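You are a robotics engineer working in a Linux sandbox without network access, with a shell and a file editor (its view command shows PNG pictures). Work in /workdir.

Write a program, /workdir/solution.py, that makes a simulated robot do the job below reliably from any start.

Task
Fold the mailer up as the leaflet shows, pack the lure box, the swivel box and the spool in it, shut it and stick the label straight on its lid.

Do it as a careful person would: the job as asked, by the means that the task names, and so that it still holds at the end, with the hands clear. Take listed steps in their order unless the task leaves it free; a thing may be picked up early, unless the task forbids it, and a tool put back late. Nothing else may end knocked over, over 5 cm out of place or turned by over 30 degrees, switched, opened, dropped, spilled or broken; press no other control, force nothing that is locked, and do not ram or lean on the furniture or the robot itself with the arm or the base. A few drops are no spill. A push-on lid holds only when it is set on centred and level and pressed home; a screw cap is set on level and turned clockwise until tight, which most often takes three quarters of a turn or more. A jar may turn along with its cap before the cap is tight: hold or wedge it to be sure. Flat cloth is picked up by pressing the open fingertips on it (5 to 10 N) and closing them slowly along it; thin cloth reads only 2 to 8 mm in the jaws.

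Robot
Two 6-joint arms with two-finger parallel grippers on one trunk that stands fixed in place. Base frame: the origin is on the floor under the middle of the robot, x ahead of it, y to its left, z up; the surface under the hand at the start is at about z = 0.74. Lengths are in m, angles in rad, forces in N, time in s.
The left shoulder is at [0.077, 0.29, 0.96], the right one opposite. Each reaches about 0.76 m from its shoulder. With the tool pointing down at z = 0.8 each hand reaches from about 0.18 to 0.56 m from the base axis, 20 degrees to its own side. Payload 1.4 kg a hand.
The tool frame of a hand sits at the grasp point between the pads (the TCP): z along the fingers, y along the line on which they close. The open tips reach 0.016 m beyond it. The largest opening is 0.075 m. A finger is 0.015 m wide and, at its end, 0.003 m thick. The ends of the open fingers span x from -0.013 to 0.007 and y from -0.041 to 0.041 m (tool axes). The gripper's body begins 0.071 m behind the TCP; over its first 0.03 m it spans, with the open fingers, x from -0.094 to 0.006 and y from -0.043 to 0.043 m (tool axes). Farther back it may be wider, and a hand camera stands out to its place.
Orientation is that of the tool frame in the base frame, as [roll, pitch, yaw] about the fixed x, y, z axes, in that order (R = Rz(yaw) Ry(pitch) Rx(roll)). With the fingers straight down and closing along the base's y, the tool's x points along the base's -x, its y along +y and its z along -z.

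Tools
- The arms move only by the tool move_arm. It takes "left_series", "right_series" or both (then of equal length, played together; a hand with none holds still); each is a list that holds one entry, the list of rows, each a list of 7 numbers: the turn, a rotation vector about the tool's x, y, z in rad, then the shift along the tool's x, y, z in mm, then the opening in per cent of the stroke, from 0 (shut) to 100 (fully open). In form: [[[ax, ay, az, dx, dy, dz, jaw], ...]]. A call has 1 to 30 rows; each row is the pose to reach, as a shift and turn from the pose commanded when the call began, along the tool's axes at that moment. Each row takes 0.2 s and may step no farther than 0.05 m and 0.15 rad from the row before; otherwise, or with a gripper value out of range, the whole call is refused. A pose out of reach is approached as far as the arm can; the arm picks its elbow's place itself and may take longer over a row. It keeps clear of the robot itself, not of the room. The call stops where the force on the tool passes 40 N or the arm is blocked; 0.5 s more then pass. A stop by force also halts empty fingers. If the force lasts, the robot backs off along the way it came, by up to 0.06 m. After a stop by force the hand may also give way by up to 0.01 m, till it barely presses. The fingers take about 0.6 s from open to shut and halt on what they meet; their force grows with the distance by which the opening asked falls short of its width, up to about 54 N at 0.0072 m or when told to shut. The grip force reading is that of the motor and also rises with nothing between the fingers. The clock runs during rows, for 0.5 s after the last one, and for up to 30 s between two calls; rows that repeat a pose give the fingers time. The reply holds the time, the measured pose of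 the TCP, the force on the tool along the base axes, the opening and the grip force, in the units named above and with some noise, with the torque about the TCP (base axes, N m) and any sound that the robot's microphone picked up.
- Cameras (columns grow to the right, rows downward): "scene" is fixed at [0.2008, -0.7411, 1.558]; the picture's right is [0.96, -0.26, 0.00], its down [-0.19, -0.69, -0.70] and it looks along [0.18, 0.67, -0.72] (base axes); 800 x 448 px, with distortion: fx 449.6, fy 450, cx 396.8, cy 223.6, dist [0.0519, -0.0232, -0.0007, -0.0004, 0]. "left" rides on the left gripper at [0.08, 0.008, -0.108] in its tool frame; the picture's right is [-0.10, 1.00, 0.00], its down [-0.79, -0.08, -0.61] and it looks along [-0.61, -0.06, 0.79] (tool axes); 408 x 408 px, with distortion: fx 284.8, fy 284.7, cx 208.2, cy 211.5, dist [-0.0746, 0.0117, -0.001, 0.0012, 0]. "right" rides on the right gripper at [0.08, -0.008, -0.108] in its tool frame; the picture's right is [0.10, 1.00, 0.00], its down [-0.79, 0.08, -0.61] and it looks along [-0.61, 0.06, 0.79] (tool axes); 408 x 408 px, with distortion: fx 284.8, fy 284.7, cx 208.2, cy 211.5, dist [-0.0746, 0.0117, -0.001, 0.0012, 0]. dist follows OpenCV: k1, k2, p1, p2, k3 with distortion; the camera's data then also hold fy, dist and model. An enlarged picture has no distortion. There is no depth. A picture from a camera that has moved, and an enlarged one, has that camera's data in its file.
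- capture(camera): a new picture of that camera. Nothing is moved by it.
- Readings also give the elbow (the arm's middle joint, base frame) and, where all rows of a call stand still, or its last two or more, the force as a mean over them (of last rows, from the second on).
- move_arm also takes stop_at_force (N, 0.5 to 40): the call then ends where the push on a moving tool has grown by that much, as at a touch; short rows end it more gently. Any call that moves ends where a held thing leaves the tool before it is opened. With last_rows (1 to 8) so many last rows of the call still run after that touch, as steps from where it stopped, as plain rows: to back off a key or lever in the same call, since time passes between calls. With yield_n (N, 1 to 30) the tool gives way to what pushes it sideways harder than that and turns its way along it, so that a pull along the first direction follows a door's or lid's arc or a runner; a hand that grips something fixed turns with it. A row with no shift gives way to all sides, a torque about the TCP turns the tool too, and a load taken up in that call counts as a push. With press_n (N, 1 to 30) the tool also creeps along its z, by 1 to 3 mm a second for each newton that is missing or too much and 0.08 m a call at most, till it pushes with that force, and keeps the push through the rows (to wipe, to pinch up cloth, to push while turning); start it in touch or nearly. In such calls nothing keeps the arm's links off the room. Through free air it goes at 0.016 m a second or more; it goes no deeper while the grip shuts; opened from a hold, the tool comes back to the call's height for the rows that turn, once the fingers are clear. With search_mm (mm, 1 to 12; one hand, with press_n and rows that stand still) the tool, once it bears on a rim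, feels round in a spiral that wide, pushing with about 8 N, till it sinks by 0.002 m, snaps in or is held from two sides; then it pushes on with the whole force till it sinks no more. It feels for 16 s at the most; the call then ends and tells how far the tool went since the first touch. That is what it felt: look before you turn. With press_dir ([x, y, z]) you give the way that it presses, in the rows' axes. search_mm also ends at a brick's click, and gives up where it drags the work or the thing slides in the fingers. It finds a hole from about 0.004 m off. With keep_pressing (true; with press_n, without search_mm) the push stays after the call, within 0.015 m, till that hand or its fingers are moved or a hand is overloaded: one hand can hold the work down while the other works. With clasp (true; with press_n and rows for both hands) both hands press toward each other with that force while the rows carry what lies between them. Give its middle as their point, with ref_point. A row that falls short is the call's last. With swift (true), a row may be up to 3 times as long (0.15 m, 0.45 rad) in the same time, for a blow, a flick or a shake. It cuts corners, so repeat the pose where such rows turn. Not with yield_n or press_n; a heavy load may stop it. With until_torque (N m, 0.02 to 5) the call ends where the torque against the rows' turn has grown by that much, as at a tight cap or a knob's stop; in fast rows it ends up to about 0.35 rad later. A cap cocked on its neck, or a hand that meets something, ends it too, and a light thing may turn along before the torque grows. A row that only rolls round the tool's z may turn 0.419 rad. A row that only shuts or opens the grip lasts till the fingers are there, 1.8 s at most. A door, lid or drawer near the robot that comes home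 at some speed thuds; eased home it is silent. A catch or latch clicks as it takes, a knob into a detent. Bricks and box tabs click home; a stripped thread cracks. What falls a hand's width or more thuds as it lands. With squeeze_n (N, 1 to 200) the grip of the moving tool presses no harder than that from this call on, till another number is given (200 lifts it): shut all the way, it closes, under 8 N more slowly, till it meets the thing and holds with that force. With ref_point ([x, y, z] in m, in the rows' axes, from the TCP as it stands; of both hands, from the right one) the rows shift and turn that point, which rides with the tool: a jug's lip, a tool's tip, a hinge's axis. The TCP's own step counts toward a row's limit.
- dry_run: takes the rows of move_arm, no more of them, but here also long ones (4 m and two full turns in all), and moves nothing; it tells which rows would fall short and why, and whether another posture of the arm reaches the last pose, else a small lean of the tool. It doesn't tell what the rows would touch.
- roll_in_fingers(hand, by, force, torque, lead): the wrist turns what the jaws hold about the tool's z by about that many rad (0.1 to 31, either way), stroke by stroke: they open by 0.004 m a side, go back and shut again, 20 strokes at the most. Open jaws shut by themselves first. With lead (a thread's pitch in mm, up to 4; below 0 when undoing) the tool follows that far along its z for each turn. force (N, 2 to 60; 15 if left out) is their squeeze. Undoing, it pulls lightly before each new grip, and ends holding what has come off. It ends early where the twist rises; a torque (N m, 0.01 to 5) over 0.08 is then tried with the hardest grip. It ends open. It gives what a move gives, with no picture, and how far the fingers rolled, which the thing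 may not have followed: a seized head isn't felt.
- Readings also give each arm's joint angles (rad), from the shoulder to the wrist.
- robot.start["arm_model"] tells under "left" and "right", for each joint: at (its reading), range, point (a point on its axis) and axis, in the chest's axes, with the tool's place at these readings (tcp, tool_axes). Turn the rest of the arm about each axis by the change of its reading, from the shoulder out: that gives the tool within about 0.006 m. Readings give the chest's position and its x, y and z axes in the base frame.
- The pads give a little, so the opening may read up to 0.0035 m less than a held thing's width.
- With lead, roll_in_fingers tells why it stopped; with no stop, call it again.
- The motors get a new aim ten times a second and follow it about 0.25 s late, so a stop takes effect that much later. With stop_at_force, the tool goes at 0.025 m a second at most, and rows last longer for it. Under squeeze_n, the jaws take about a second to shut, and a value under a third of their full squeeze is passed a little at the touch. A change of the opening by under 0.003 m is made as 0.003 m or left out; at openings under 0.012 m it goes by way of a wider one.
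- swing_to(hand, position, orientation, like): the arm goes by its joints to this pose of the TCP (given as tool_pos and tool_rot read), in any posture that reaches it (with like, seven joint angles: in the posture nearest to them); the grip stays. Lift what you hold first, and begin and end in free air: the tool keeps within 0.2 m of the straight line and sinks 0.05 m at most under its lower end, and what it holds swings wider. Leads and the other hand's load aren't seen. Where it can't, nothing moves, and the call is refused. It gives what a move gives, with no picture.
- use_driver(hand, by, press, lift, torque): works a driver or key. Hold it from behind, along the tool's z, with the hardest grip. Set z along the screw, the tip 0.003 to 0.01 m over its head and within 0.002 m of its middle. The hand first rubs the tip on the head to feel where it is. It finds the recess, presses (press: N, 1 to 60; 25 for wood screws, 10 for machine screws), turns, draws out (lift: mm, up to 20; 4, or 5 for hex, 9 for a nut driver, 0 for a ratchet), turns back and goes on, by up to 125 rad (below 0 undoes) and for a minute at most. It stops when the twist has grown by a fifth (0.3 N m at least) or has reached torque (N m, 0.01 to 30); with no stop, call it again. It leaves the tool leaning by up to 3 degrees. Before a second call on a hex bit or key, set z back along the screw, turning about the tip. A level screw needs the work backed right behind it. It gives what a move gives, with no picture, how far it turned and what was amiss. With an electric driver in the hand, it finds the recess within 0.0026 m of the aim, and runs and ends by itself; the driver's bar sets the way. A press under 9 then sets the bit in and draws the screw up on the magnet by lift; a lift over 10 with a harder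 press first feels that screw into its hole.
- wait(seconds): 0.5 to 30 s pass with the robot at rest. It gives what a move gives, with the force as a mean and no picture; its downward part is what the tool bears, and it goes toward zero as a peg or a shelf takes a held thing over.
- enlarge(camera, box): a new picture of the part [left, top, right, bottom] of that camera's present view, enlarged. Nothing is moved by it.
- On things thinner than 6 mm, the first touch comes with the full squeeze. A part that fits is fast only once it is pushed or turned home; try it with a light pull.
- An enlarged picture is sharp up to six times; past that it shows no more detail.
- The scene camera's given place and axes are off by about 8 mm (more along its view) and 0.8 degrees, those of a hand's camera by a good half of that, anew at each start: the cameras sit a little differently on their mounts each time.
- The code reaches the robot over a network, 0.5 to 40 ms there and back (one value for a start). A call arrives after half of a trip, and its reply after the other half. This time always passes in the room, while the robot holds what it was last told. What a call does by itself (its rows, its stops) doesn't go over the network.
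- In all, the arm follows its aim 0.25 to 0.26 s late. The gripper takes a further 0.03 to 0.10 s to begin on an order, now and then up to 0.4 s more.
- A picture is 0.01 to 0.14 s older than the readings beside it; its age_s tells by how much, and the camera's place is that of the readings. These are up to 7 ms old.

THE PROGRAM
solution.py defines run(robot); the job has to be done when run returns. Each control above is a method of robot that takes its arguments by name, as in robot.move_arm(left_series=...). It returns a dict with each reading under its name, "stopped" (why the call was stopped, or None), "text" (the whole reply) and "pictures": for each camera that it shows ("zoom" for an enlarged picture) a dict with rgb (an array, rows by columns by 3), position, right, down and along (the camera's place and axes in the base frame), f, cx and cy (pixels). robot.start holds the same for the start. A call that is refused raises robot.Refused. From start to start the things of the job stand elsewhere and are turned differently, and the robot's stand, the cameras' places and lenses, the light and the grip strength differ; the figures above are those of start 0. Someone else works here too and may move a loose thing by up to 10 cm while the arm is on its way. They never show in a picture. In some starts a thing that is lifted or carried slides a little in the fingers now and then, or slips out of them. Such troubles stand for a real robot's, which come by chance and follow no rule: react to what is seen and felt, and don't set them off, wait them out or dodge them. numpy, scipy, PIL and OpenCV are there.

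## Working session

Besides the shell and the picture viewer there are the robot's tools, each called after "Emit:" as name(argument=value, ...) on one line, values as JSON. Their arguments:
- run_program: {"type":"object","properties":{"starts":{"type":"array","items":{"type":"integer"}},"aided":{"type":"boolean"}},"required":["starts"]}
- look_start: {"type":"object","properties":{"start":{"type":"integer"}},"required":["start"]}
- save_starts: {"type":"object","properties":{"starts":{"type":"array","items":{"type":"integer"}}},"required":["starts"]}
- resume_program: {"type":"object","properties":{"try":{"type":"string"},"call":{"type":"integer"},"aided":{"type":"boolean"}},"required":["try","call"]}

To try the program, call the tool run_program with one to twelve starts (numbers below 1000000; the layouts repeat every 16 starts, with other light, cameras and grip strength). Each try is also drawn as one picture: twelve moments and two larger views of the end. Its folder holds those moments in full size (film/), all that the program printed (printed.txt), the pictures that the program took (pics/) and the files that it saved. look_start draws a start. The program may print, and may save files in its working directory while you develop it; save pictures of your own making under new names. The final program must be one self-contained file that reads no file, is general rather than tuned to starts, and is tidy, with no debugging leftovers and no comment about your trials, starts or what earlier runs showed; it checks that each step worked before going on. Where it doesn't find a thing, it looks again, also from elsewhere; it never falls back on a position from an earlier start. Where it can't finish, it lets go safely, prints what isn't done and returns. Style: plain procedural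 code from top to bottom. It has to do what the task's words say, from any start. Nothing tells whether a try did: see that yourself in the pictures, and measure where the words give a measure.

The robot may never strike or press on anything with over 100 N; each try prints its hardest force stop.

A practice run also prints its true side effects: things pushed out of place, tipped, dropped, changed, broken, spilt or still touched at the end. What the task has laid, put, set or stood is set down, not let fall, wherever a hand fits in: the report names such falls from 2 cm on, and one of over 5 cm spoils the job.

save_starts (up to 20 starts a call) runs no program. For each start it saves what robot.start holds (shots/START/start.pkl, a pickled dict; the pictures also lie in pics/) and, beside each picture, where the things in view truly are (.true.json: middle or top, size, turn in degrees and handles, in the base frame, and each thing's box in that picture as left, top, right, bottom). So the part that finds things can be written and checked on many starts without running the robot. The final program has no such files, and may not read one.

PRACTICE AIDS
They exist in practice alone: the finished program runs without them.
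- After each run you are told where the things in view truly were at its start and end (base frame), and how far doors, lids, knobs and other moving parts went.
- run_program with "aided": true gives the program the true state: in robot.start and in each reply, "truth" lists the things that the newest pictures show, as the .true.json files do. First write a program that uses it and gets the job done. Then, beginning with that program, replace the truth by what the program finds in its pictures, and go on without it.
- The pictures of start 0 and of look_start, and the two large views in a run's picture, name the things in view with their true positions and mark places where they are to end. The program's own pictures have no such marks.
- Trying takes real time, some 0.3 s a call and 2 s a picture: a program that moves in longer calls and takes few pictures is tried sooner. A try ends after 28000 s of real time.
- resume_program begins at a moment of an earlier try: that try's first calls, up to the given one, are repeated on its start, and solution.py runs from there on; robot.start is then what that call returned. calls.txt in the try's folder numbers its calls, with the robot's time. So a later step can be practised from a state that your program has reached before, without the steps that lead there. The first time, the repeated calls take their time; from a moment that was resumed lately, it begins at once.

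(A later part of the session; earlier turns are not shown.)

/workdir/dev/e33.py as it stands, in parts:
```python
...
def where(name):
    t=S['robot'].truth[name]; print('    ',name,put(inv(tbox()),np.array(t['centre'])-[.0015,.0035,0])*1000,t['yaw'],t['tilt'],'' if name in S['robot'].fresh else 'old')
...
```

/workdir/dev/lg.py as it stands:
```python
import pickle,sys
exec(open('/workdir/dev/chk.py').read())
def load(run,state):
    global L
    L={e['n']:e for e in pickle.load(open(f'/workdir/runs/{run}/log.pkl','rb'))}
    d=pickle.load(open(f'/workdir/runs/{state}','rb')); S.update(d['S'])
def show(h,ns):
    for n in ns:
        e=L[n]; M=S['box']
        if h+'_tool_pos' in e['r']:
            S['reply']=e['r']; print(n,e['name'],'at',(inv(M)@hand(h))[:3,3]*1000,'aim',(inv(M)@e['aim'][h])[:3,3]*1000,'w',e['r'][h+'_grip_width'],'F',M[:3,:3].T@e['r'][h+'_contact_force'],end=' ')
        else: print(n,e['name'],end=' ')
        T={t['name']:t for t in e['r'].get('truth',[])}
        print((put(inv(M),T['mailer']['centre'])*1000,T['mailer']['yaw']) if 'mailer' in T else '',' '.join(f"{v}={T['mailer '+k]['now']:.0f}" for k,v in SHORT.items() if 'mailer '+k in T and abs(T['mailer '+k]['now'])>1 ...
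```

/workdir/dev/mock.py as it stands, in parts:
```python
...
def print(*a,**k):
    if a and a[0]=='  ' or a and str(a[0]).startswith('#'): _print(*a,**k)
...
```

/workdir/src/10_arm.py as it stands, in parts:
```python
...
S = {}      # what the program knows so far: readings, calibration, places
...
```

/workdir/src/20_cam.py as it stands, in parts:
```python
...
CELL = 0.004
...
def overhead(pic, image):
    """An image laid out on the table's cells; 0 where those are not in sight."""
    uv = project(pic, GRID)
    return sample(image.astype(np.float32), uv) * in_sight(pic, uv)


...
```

View /workdir/v/m.png

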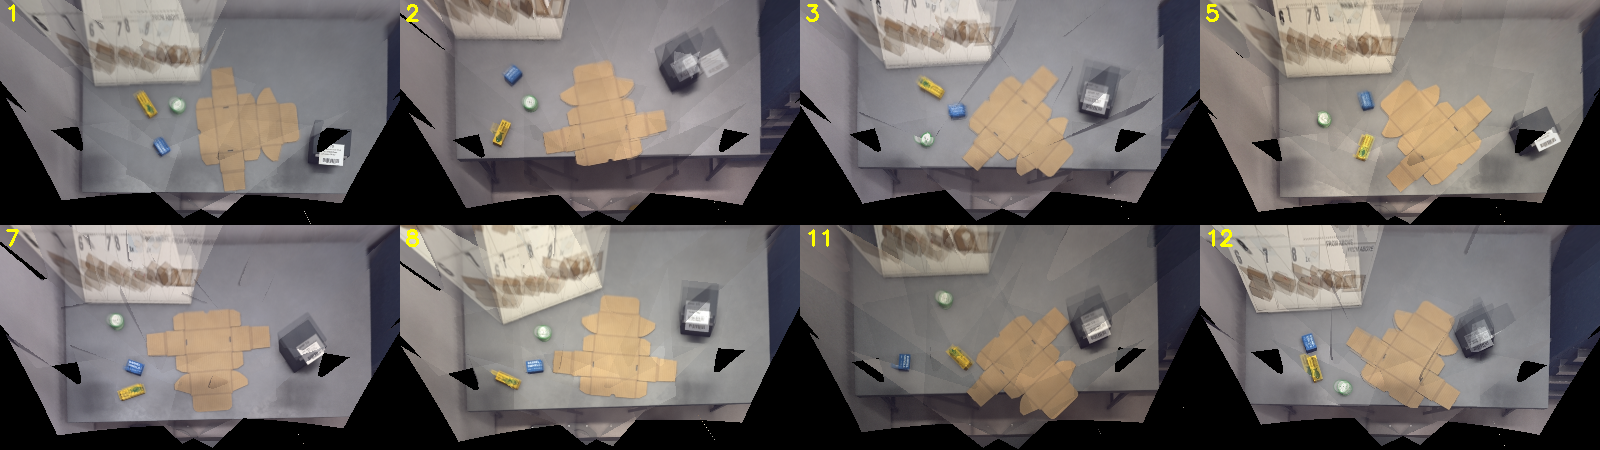

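```bash
cd /workdir && cat > /tmp/a.py <<'E'
exec(open('/workdir/dev/lg.py').read())
import warnings; warnings.simplefilter('ignore')
ims=[]
for k in (1,2,3,5,7,8,11,12):
    d=pickle.load(open(f'runs/066_start{k}/state_cal.pkl','rb')); S.update(d['S'])
    O=S['overview']; seen=np.array([overhead(p,np.ones((408,408)))>0 for p in O])
    med=lambda key:np.nanmedian(np.where(seen,[overhead(p,p[key]) for p in O],np.nan),0)
    li,re=med('light'),med('red')
    a=np.uint8(np.clip(np.nan_to_num(li)*200+128,0,255)); b=np.uint8(np.clip(np.nan_to_num(re)*600+100,0,255))
    ims.append(np.vstack([a[::-1,::-1],b[::-1,::-1]]))
    gx=np.nanmedian(np.where(seen,[overhead(p,p['light']) for p in O],np.nan),0)
    dx=np.nanmedian((li[3:]-li[:-3])[:,75:325],1); dx[80:]=0; dx=np.nan_to_num(dx); o=np.argsort(-dx)[:6]
    dy=np.nan_to_num(np.nanmedian((li[:,3:]-li[:,:-3])[70:170],0)); dy[:290]=0; p=np.argsort(-np.abs(dy))[:7]
    print(k,[(round(0.1+(i+1.5)*CELL,3),round(float(dx[i]),2)) for i in o.tolist()],'\n   ',[(round(-0.8+(i+1.5)*CELL,3),round(float(dy[i]),2)) for i in p.tolist()])
cv2.imwrite('v/m.png',np.vstack([np.hstack(ims[:4]),np.hstack(ims[4:])]))
E
python3 /tmp/a.py
```

```text
1 [(0.158, 0.65), (0.154, 0.6), (0.23, 0.54), (0.162, 0.52), (0.226, 0.48), (0.222, 0.23)] 
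    [(0.466, -0.35), (0.47, -0.27), (0.482, 0.25), (0.462, -0.23), (0.478, 0.21), (0.486, 0.2), (0.498, 0.18)]
2 [(0.154, 0.77), (0.158, 0.75), (0.374, 0.68), (0.37, 0.55), (0.162, 0.29), (0.366, 0.26)] 
    [(0.574, -0.22), (0.578, -0.19), (0.57, -0.16), (0.61, 0.15), (0.606, 0.13), (0.614, 0.13), (0.602, 0.11)]
3 [(0.158, 0.75), (0.162, 0.74), (0.326, 0.48), (0.33, 0.48), (0.166, 0.42), (0.334, 0.26)] 
    [(0.566, -0.21), (0.57, -0.16), (0.562, -0.16), (0.602, 0.15), (0.598, 0.15), (0.606, 0.12), (0.594, 0.11)]
5 [(0.214, 0.7), (0.218, 0.59), (0.15, 0.53), (0.146, 0.5), (0.222, 0.49), (0.142, 0.42)] 
    [(0.478, -0.34), (0.482, -0.33), (0.494, 0.2), (0.486, -0.19), (0.51, 0.17), (0.514, 0.16), (0.498, 0.16)]
7 [(0.15, 0.65), (0.146, 0.58), (0.214, 0.52), (0.218, 0.5), (0.154, 0.48), (0.222, 0.32)] 
    [(0.534, -0.26), (0.53, -0.23), (0.538, -0.17), (0.546, 0.16), (0.566, 0.15), (0.562, 0.14), (0.57, 0.13)]
8 [(0.146, 0.71), (0.15, 0.66), (0.154, 0.36), (0.142, 0.27), (0.262, 0.13), (0.274, 0.11)] 
    [(0.538, -0.24), (0.534, -0.21), (0.542, -0.17), (0.55, 0.16), (0.57, 0.13), (0.574, 0.11), (0.566, 0.11)]
11 [(0.158, 0.62), (0.162, 0.62), (0.154, 0.22), (0.166, 0.2), (0.33, 0.09), (0.326, 0.07)] 
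    [(0.578, -0.2), (0.582, -0.18), (0.614, 0.13), (0.61, 0.12), (0.586, -0.11), (0.618, 0.11), (0.606, 0.1)]
12 [(0.158, 0.69), (0.162, 0.66), (0.278, 0.57), (0.282, 0.47), (0.274, 0.44), (0.154, 0.26)] 
    [(0.614, -0.18), (0.61, -0.15), (0.618, -0.14), (0.65, 0.13), (0.646, 0.13), (0.654, 0.11), (0.642, 0.1)]
```

View /workdir/v/m.png

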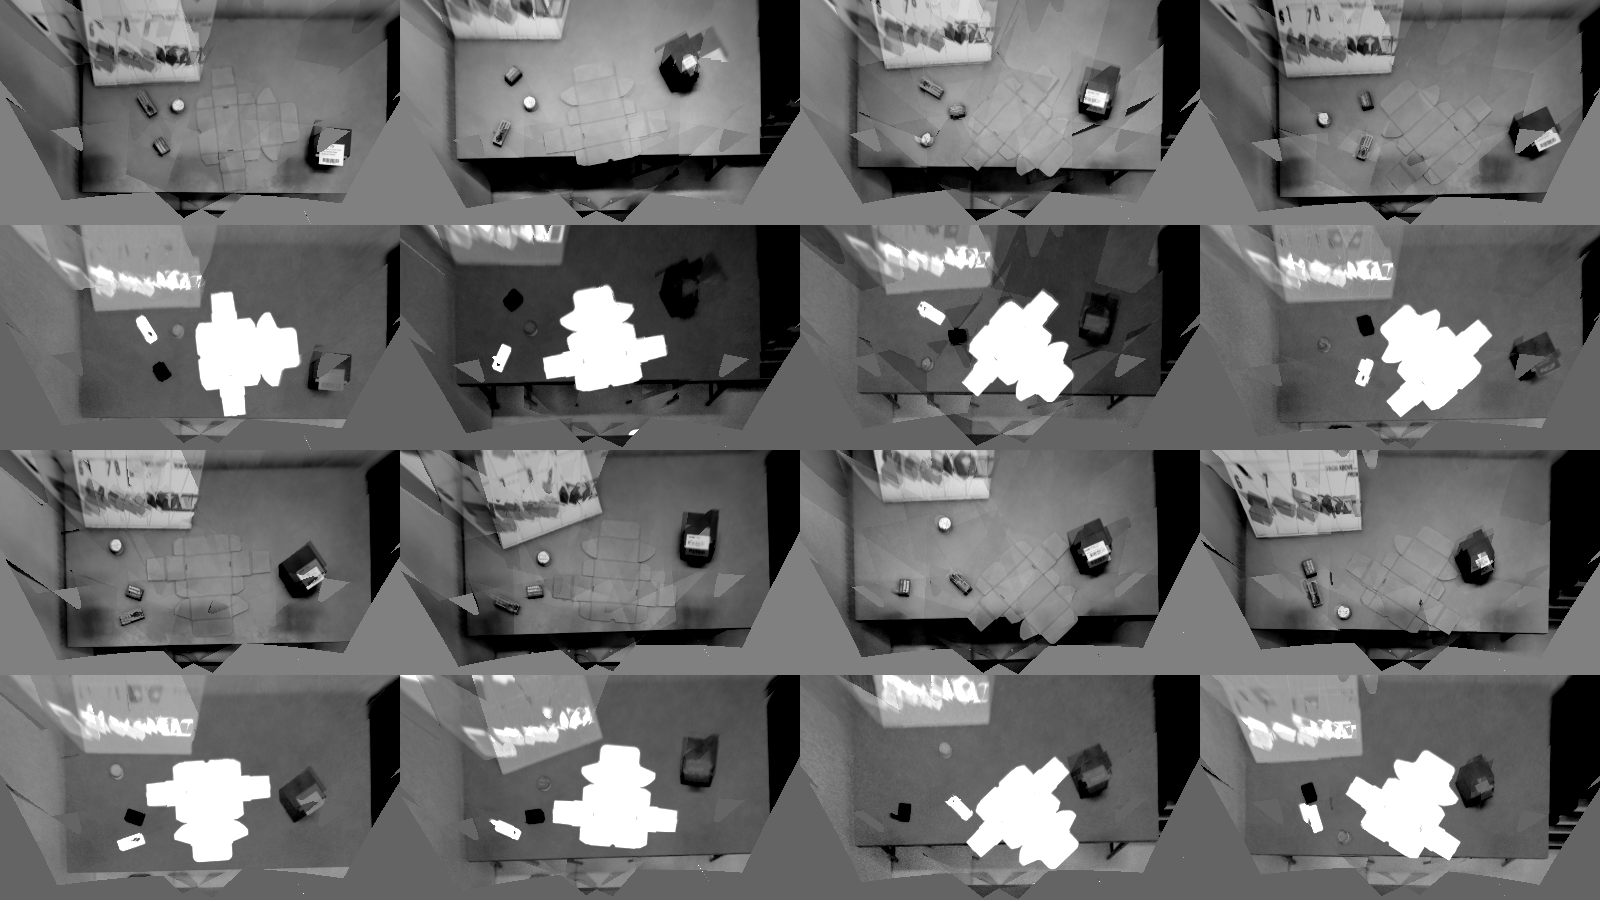

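```bash
cd /workdir && ls src dev && wc -l src/*.py && cat src/10_arm.py
```

```text
dev:
base0.py
chk.py
dbg.py
e1.py
e10.py
e11.py
e12.py
e13.py
e14.py
e15.py
e16.py
e17.py
e18.py
e19.py
e2.py
e20.py
e21.py
e22.py
e23.py
e24.py
e25.py
e26.py
e27.py
e28.py
e29.py
e3.py
e30.py
e31.py
e32.py
e33.py
e34.py
e35.py
e4.py
e5.py
e6.py
e7.py
e8.py
e9.py
feas.py
fit2.py
fit3.py
fit4.py
fit5.py
fit6.py
fit7.py
fitarm.py
kin.py
lab.py
lg.py
mk.sh
mock.py
mont.py
old_60_fold.py
opt1.py
p2.pkl
probe1.pkl
top16.py
vis0.py
w1.py

src:
10_arm.py
20_cam.py
30_blank.py
40_model.py
50_moves.py
60_fold.py
70_shut.py
  271 src/10_arm.py
  169 src/20_cam.py
  164 src/30_blank.py
   21 src/40_model.py
  112 src/50_moves.py
  187 src/60_fold.py
   82 src/70_shut.py
 1006 total
import numpy as np
import cv2
from scipy.optimize import least_squares
from scipy.spatial.transform import Rotation as Rot

TABLE = 0.74
HANDS = ('left', 'right')
SIDE = {'left': 1, 'right': -1}
OTHER = {'left': 'right', 'right': 'left'}
UP = np.array([0, 0, 1.0])

S = {}      # what the program knows so far: readings, calibration, places


class Failed(Exception):
    """A step did not work and cannot be put right."""


# ---------------------------------------------------------------- poses

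def unit(v):
    return np.asarray(v, float) / np.linalg.norm(v)


def turn(axis, angle):
    """Rotation matrix about x, y or z (0, 1, 2); angle in rad."""
    c, s = np.cos(angle), np.sin(angle)
    i, j = (axis + 1) % 3, (axis + 2) % 3
    R = np.eye(3)
    R[i, i], R[i, j], R[j, i], R[j, j] = c, -s, s, c
    return R


def frame(p=(0, 0, 0), R=np.eye(3)):
    T = np.eye(4)
    T[:3, :3], T[:3, 3] = R, p
    return T


def small(v):
    """The pose of a rotation vector followed by a shift."""
    return frame(v[3:6], cv2.Rodrigues(np.array(v[:3], float))[0])


def flat(x, y, yaw, z=TABLE):
    return frame([x, y, z], turn(2, yaw))


def inv(T):
    return frame(-T[:3, :3].T @ T[:3, 3], T[:3, :3].T)


def put(T, X):
    return np.asarray(X) @ T[:3, :3].T + T[:3, 3]


def shifted(T, d):
    return frame(T[:3, 3] + d, T[:3, :3])


def rotvec(R):
    return Rot.from_matrix(R[:3, :3]).as_rotvec()


def yaw_of(T):
    return np.arctan2(T[1, 0], T[0, 0])


def wrap(a, period=2 * np.pi):
    return (a + period / 2) % period - period / 2


# ---------------------------------------------------------------- arms
# A hand's pose is that of its fingertips' middle, with the tool's axes.

TO_TIP = frame([0, 0, 0.016])
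WRIST_TO_TIP = np.array([0.044, 0, 0.1823])
TOOL_AT_ZERO = np.array([[0, 0, 1.0], [0, 1, 0], [-1, 0, 0]])
LIMITS = np.array([[-2.5, 2.5], [-1.536, 2.059], [0.45, 3.054], [-1.536, 1.536], [0.035, 3.107], [-2.059, 2.059]])
PLAY = np.radians(0.1)
STIFFNESS = np.array([80, 80, 80, 12, 12, 12.0])     # N m per rad
# The corners of the open gripper and of its camera.
HULL = np.array([[x, s * y, z] for s in (-1, 1) for x, y, z in [
    (0.006, 0.041, 0), (-0.006, 0.041, 0), (0.008, 0.06, -0.086), (-0.097, 0.06, -0.076),
    (-0.1, 0.045, -0.126), (0.1, 0.025, -0.116), (0.1, 0.025, -0.146)]])


def forward(h, q):
    s = SIDE[h]
    R = turn(2, -s * q[0])
    p = np.array([0.06, 0.3 * s, 0.96]) + R @ [0.02, 0, 0]
    for angle, link in ((q[1], [0, 0, 0.264]), (q[2] - np.pi / 2, [0.245, 0, 0.06]), (q[3], [0.074, 0, 0])):
        R = R @ turn(1, angle)
        p = p + R @ link
    R = R @ turn(2, s * (q[4] - np.pi / 2)) @ turn(0, -s * q[5]) @ TOOL_AT_ZERO
    return frame(p + R @ WRIST_TO_TIP, R)


def joints_for(h, T):
    """The joint angles for a pose; beyond its reach the elbow comes out stretched."""
    s = SIDE[h]
    w = T[:3, 3] - T[:3, :3] @ WRIST_TO_TIP - [0.06, 0.3 * s, 0.96]
    swing = np.arctan2(w[1], w[0])
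    M = turn(2, -swing) @ T[:3, :3] @ TOOL_AT_ZERO.T
    pitch = wrap(np.arctan2(-M[2, 0], M[0, 0]) - np.pi / 2) + np.pi / 2
    x, z = np.hypot(w[0], w[1]) - 0.02 - 0.074 * np.cos(pitch), w[2] + 0.074 * np.sin(pitch)
    upper, fore = 0.264, np.hypot(0.245, 0.06)
    bend = np.arccos(np.clip((x * x + z * z - upper ** 2 - fore ** 2) / (2 * upper * fore), -1, 1))
    shoulder = np.arctan2(x, z) - np.arctan2(fore * np.sin(bend), upper + fore * np.cos(bend))
    elbow = bend + np.arctan2(0.06, 0.245)
    return np.array([-s * swing, shoulder, elbow, pitch - shoulder - elbow + np.pi / 2,
                     np.pi / 2 + s * np.arcsin(np.clip(M[1, 0], -1, 1)), -s * np.arctan2(-M[1, 2], M[1, 1])])


def room(h, T):
    """How far (rad) the tightest joint is from its end at this pose."""
    q = joints_for(h, T) - S['offset'][h]
    return min((q - LIMITS[:, 0]).min(), (LIMITS[:, 1] - q).min())


def read_pose(h):
    r = S['reply']
    return frame(r[h + '_tool_pos'], Rot.from_euler('xyz', r[h + '_tool_rot']).as_matrix()) @ TO_TIP


def hand(h):
    """Where the hand truly is, by its calibrated readings."""
    return forward(h, joints_for(h, read_pose(h)) + S['offset'][h] - PLAY * S['way'][h])


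def note(reply):
    for h in HANDS:
        moved = np.delete(np.array(reply[h + '_joint angles']) - S['reply'][h + '_joint angles'], 2)
        S['way'][h] = np.clip(S['way'][h] + moved / 0.004, -1, 1)
    S['reply'] = reply


def trailing(q, sense):
    """How far the joints' friction holds them behind their orders when they turn in these senses."""
    pitch = q[1] + q[2] + q[3] - np.pi / 2
    load = 8.85 * np.sin(q[1]) + 4.82 + 0.87 * np.cos(pitch)
    friction = [0.41, 0.38 + 0.1 * load, 0.89, 0.63 + 0.66 * abs(np.cos(pitch) * np.sin(q[4])),
                0.72 + 0.455 * abs(np.sin(pitch) * np.cos(q[4])), 0.65]
    return np.radians(sense * friction - [0, 0.02 * load, 0.12, 0.08, 0.06, 0])


def sag(h, q, force):
    """How far the joints give when the fingertips push with this force."""
    tip = forward(h, q)[:3, 3]
    return np.array([(forward(h, q + 1e-4 * e)[:3, 3] - tip) @ force for e in np.eye(6)]) / 1e-4 / STIFFNESS


def orders_for(h, poses, push):
    """The joint orders that take the hand through the poses. The push is one to end with, or one for each pose."""
    if push.ndim == 1:
        push = np.linspace(S['push'][h], push, len(poses) + 1)[1:]
    orders, last, give = [], joints_for(h, S['aim'][h]), sag(h, joints_for(h, S['aim'][h]), S['push'][h])
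    for k, T in enumerate(poses):
        q, force = joints_for(h, T), push[min(k, len(push) - 1)]
        before, give = give, sag(h, q, force) if force.any() else np.zeros(6)
        S['sense'][h] = np.clip(S['sense'][h] + (q - last + give - before) / 0.002, -1, 1)
        orders.append(q - S['offset'][h] + trailing(q, S['sense'][h]) + give + S['trim'][h])
        last = q
    S['aim'][h], S['push'][h] = poses[-1], push[-1]
    return orders


def rows_needed(h, a, b):
    poses = [forward(h, a + (b - a) * k / 4) @ inv(TO_TIP) for k in range(5)]
    steps = [inv(A) @ B for A, B in zip(poses, poses[1:])]
    return int(4 * max(max(np.linalg.norm(D[:3, 3]) / 0.04, np.linalg.norm(rotvec(D)) / 0.135) for D in steps)) + 1


def play(paths, jaw=None, push=None, **options):
    """Run the hands through their lists of poses, a pose a row. False if that was cut short.
    A hand's opening (per cent) and push are one for all poses or one for each."""
    count = max(len(p) for p in paths.values())
    jaws = {h: (np.ravel((jaw or {}).get(h, S['jaw'][h])).tolist()) for h in paths}
    S['jaw'].update({h: j[-1] for h, j in jaws.items()})
    orders = {h: [S['order'][h]] + orders_for(h, (list(p) + [p[-1]] * count)[:count],
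                                              np.array((push or {}).get(h, S['push'][h]), float))
              for h, p in paths.items()}
    rows = []
    for k in range(count):
        n = max(rows_needed(h, *q[k:k + 2]) for h, q in orders.items())
        rows += [{h: (q[k] + (q[k + 1] - q[k]) * i / n, jaws[h][min(k, len(jaws[h]) - 1)]) for h, q in orders.items()}
                 for i in range(1, n + 1)]
    for first in range(0, len(rows), 30):
        series = {}
        for h in paths:
            start = TO_TIP @ inv(forward(h, S['order'][h]))
            steps = [(start @ forward(h, row[h][0]) @ inv(TO_TIP), row[h][1]) for row in rows[first:first + 30]]
            series[h + '_series'] = [[[*map(float, rotvec(D)), *map(float, 1000 * D[:3, 3]), float(opening)]
                                      for D, opening in steps]]
            S['order'][h] = rows[first:first + 30][-1][h][0]
        note(S['robot'].move_arm(**series, **options))
        if S['reply']['stopped'] or 'out of reach' in S['reply']['text']:
            for h in paths:
                sync(h)
            return False
    return True


def sync(h):
    """Make the hand's order, and our record of it, the place where it is."""
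    T = read_pose(h) @ inv(TO_TIP)
    try:
        note(S['robot'].swing_to(hand=h, position=T[:3, 3].tolist(),
                                 orientation=Rot.from_matrix(T[:3, :3]).as_euler('xyz').tolist()))
    except S['robot'].Refused:
        pass
    S['order'][h], S['aim'][h] = joints_for(h, T @ TO_TIP), hand(h)
    S['sense'][h], S['trim'][h], S['push'][h] = np.zeros(6), np.zeros(6), np.zeros(3)


def line(A, B, step=0.02, swing=0.09):
    """Poses on the straight way from A (left out) to B."""
    v, d = rotvec(inv(A) @ B), B[:3, 3] - A[:3, 3]
    n = int(max(1, np.ceil(np.linalg.norm(d) / step), np.ceil(np.linalg.norm(v) / swing)))
    return [frame(A[:3, 3] + d * k / n, A[:3, :3] @ cv2.Rodrigues(v * k / n)[0]) for k in range(1, n + 1)]


def lines(A, stops, step=0.02, swing=0.09):
    return [T for a, b in zip([A] + list(stops), stops) for T in line(a, b, step, swing)]


def arc(h, A, B):
    """Poses on the way from A (left out) to B along which the joints turn evenly."""
    a, b = joints_for(h, A), joints_for(h, B)
    coarse = [forward(h, a + (b - a) * k / 8) for k in range(9)]
    n = 8 * max(max(np.linalg.norm(P[:3, 3] - Q[:3, 3]) / 0.024, np.linalg.norm(rotvec(inv(P) @ Q)) / 0.11)
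                for P, Q in zip(coarse, coarse[1:]))
    n = int(max(n, np.abs(b - a).max() / 0.11)) + 1
    return [forward(h, a + (b - a) * k / n) for k in range(1, n + 1)]


def move(h, *stops, step=0.02, jaw=None, push=None, rest=0, **options):
    """Move one hand in straight lines through the stops."""
    path = lines(S['aim'][h], stops, step)
    return play({h: path + path[-1:] * rest}, None if jaw is None else {h: jaw},
                None if push is None else {h: push}, **options)


def grip(h, jaw, **options):
    """Set the opening (per cent) and return the width that is reached."""
    play({h: [S['aim'][h]] * 5}, {h: jaw}, **options)
    return S['reply'][h + '_grip_width']


def begin(robot):
    S.update(robot=robot, reply=robot.start)
    for key in ('offset', 'way', 'sense', 'trim'):
        S[key] = {h: np.zeros(6) for h in HANDS}
    S['push'] = {h: np.zeros(3) for h in HANDS}
    S['aim'] = {h: read_pose(h) for h in HANDS}
    S['order'] = {h: joints_for(h, read_pose(h)) for h in HANDS}
    S['jaw'] = {h: 100 for h in HANDS}
    S['mount'] = {h: MOUNT[h] for h in HANDS}
    S.update(grey={}, held={}, pinch={}, angles={})


def pointing(p, heading, lean, roll=0):
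    """A hand at p, leaning its fingers by `lean` degrees from straight down toward `heading`.
    At roll 0 the fingers' straight edges and the camera are on the side it leans away from."""
    heading, lean, roll = np.radians([heading, lean, roll])
    return frame(p, turn(2, heading) @ turn(1, -lean) @ turn(2, roll) @ np.diag([-1.0, 1, -1]))


def parked(h):
    return pointing([0.27, 0.44 * SIDE[h], 0.93], 34 * SIDE[h], 0)
```

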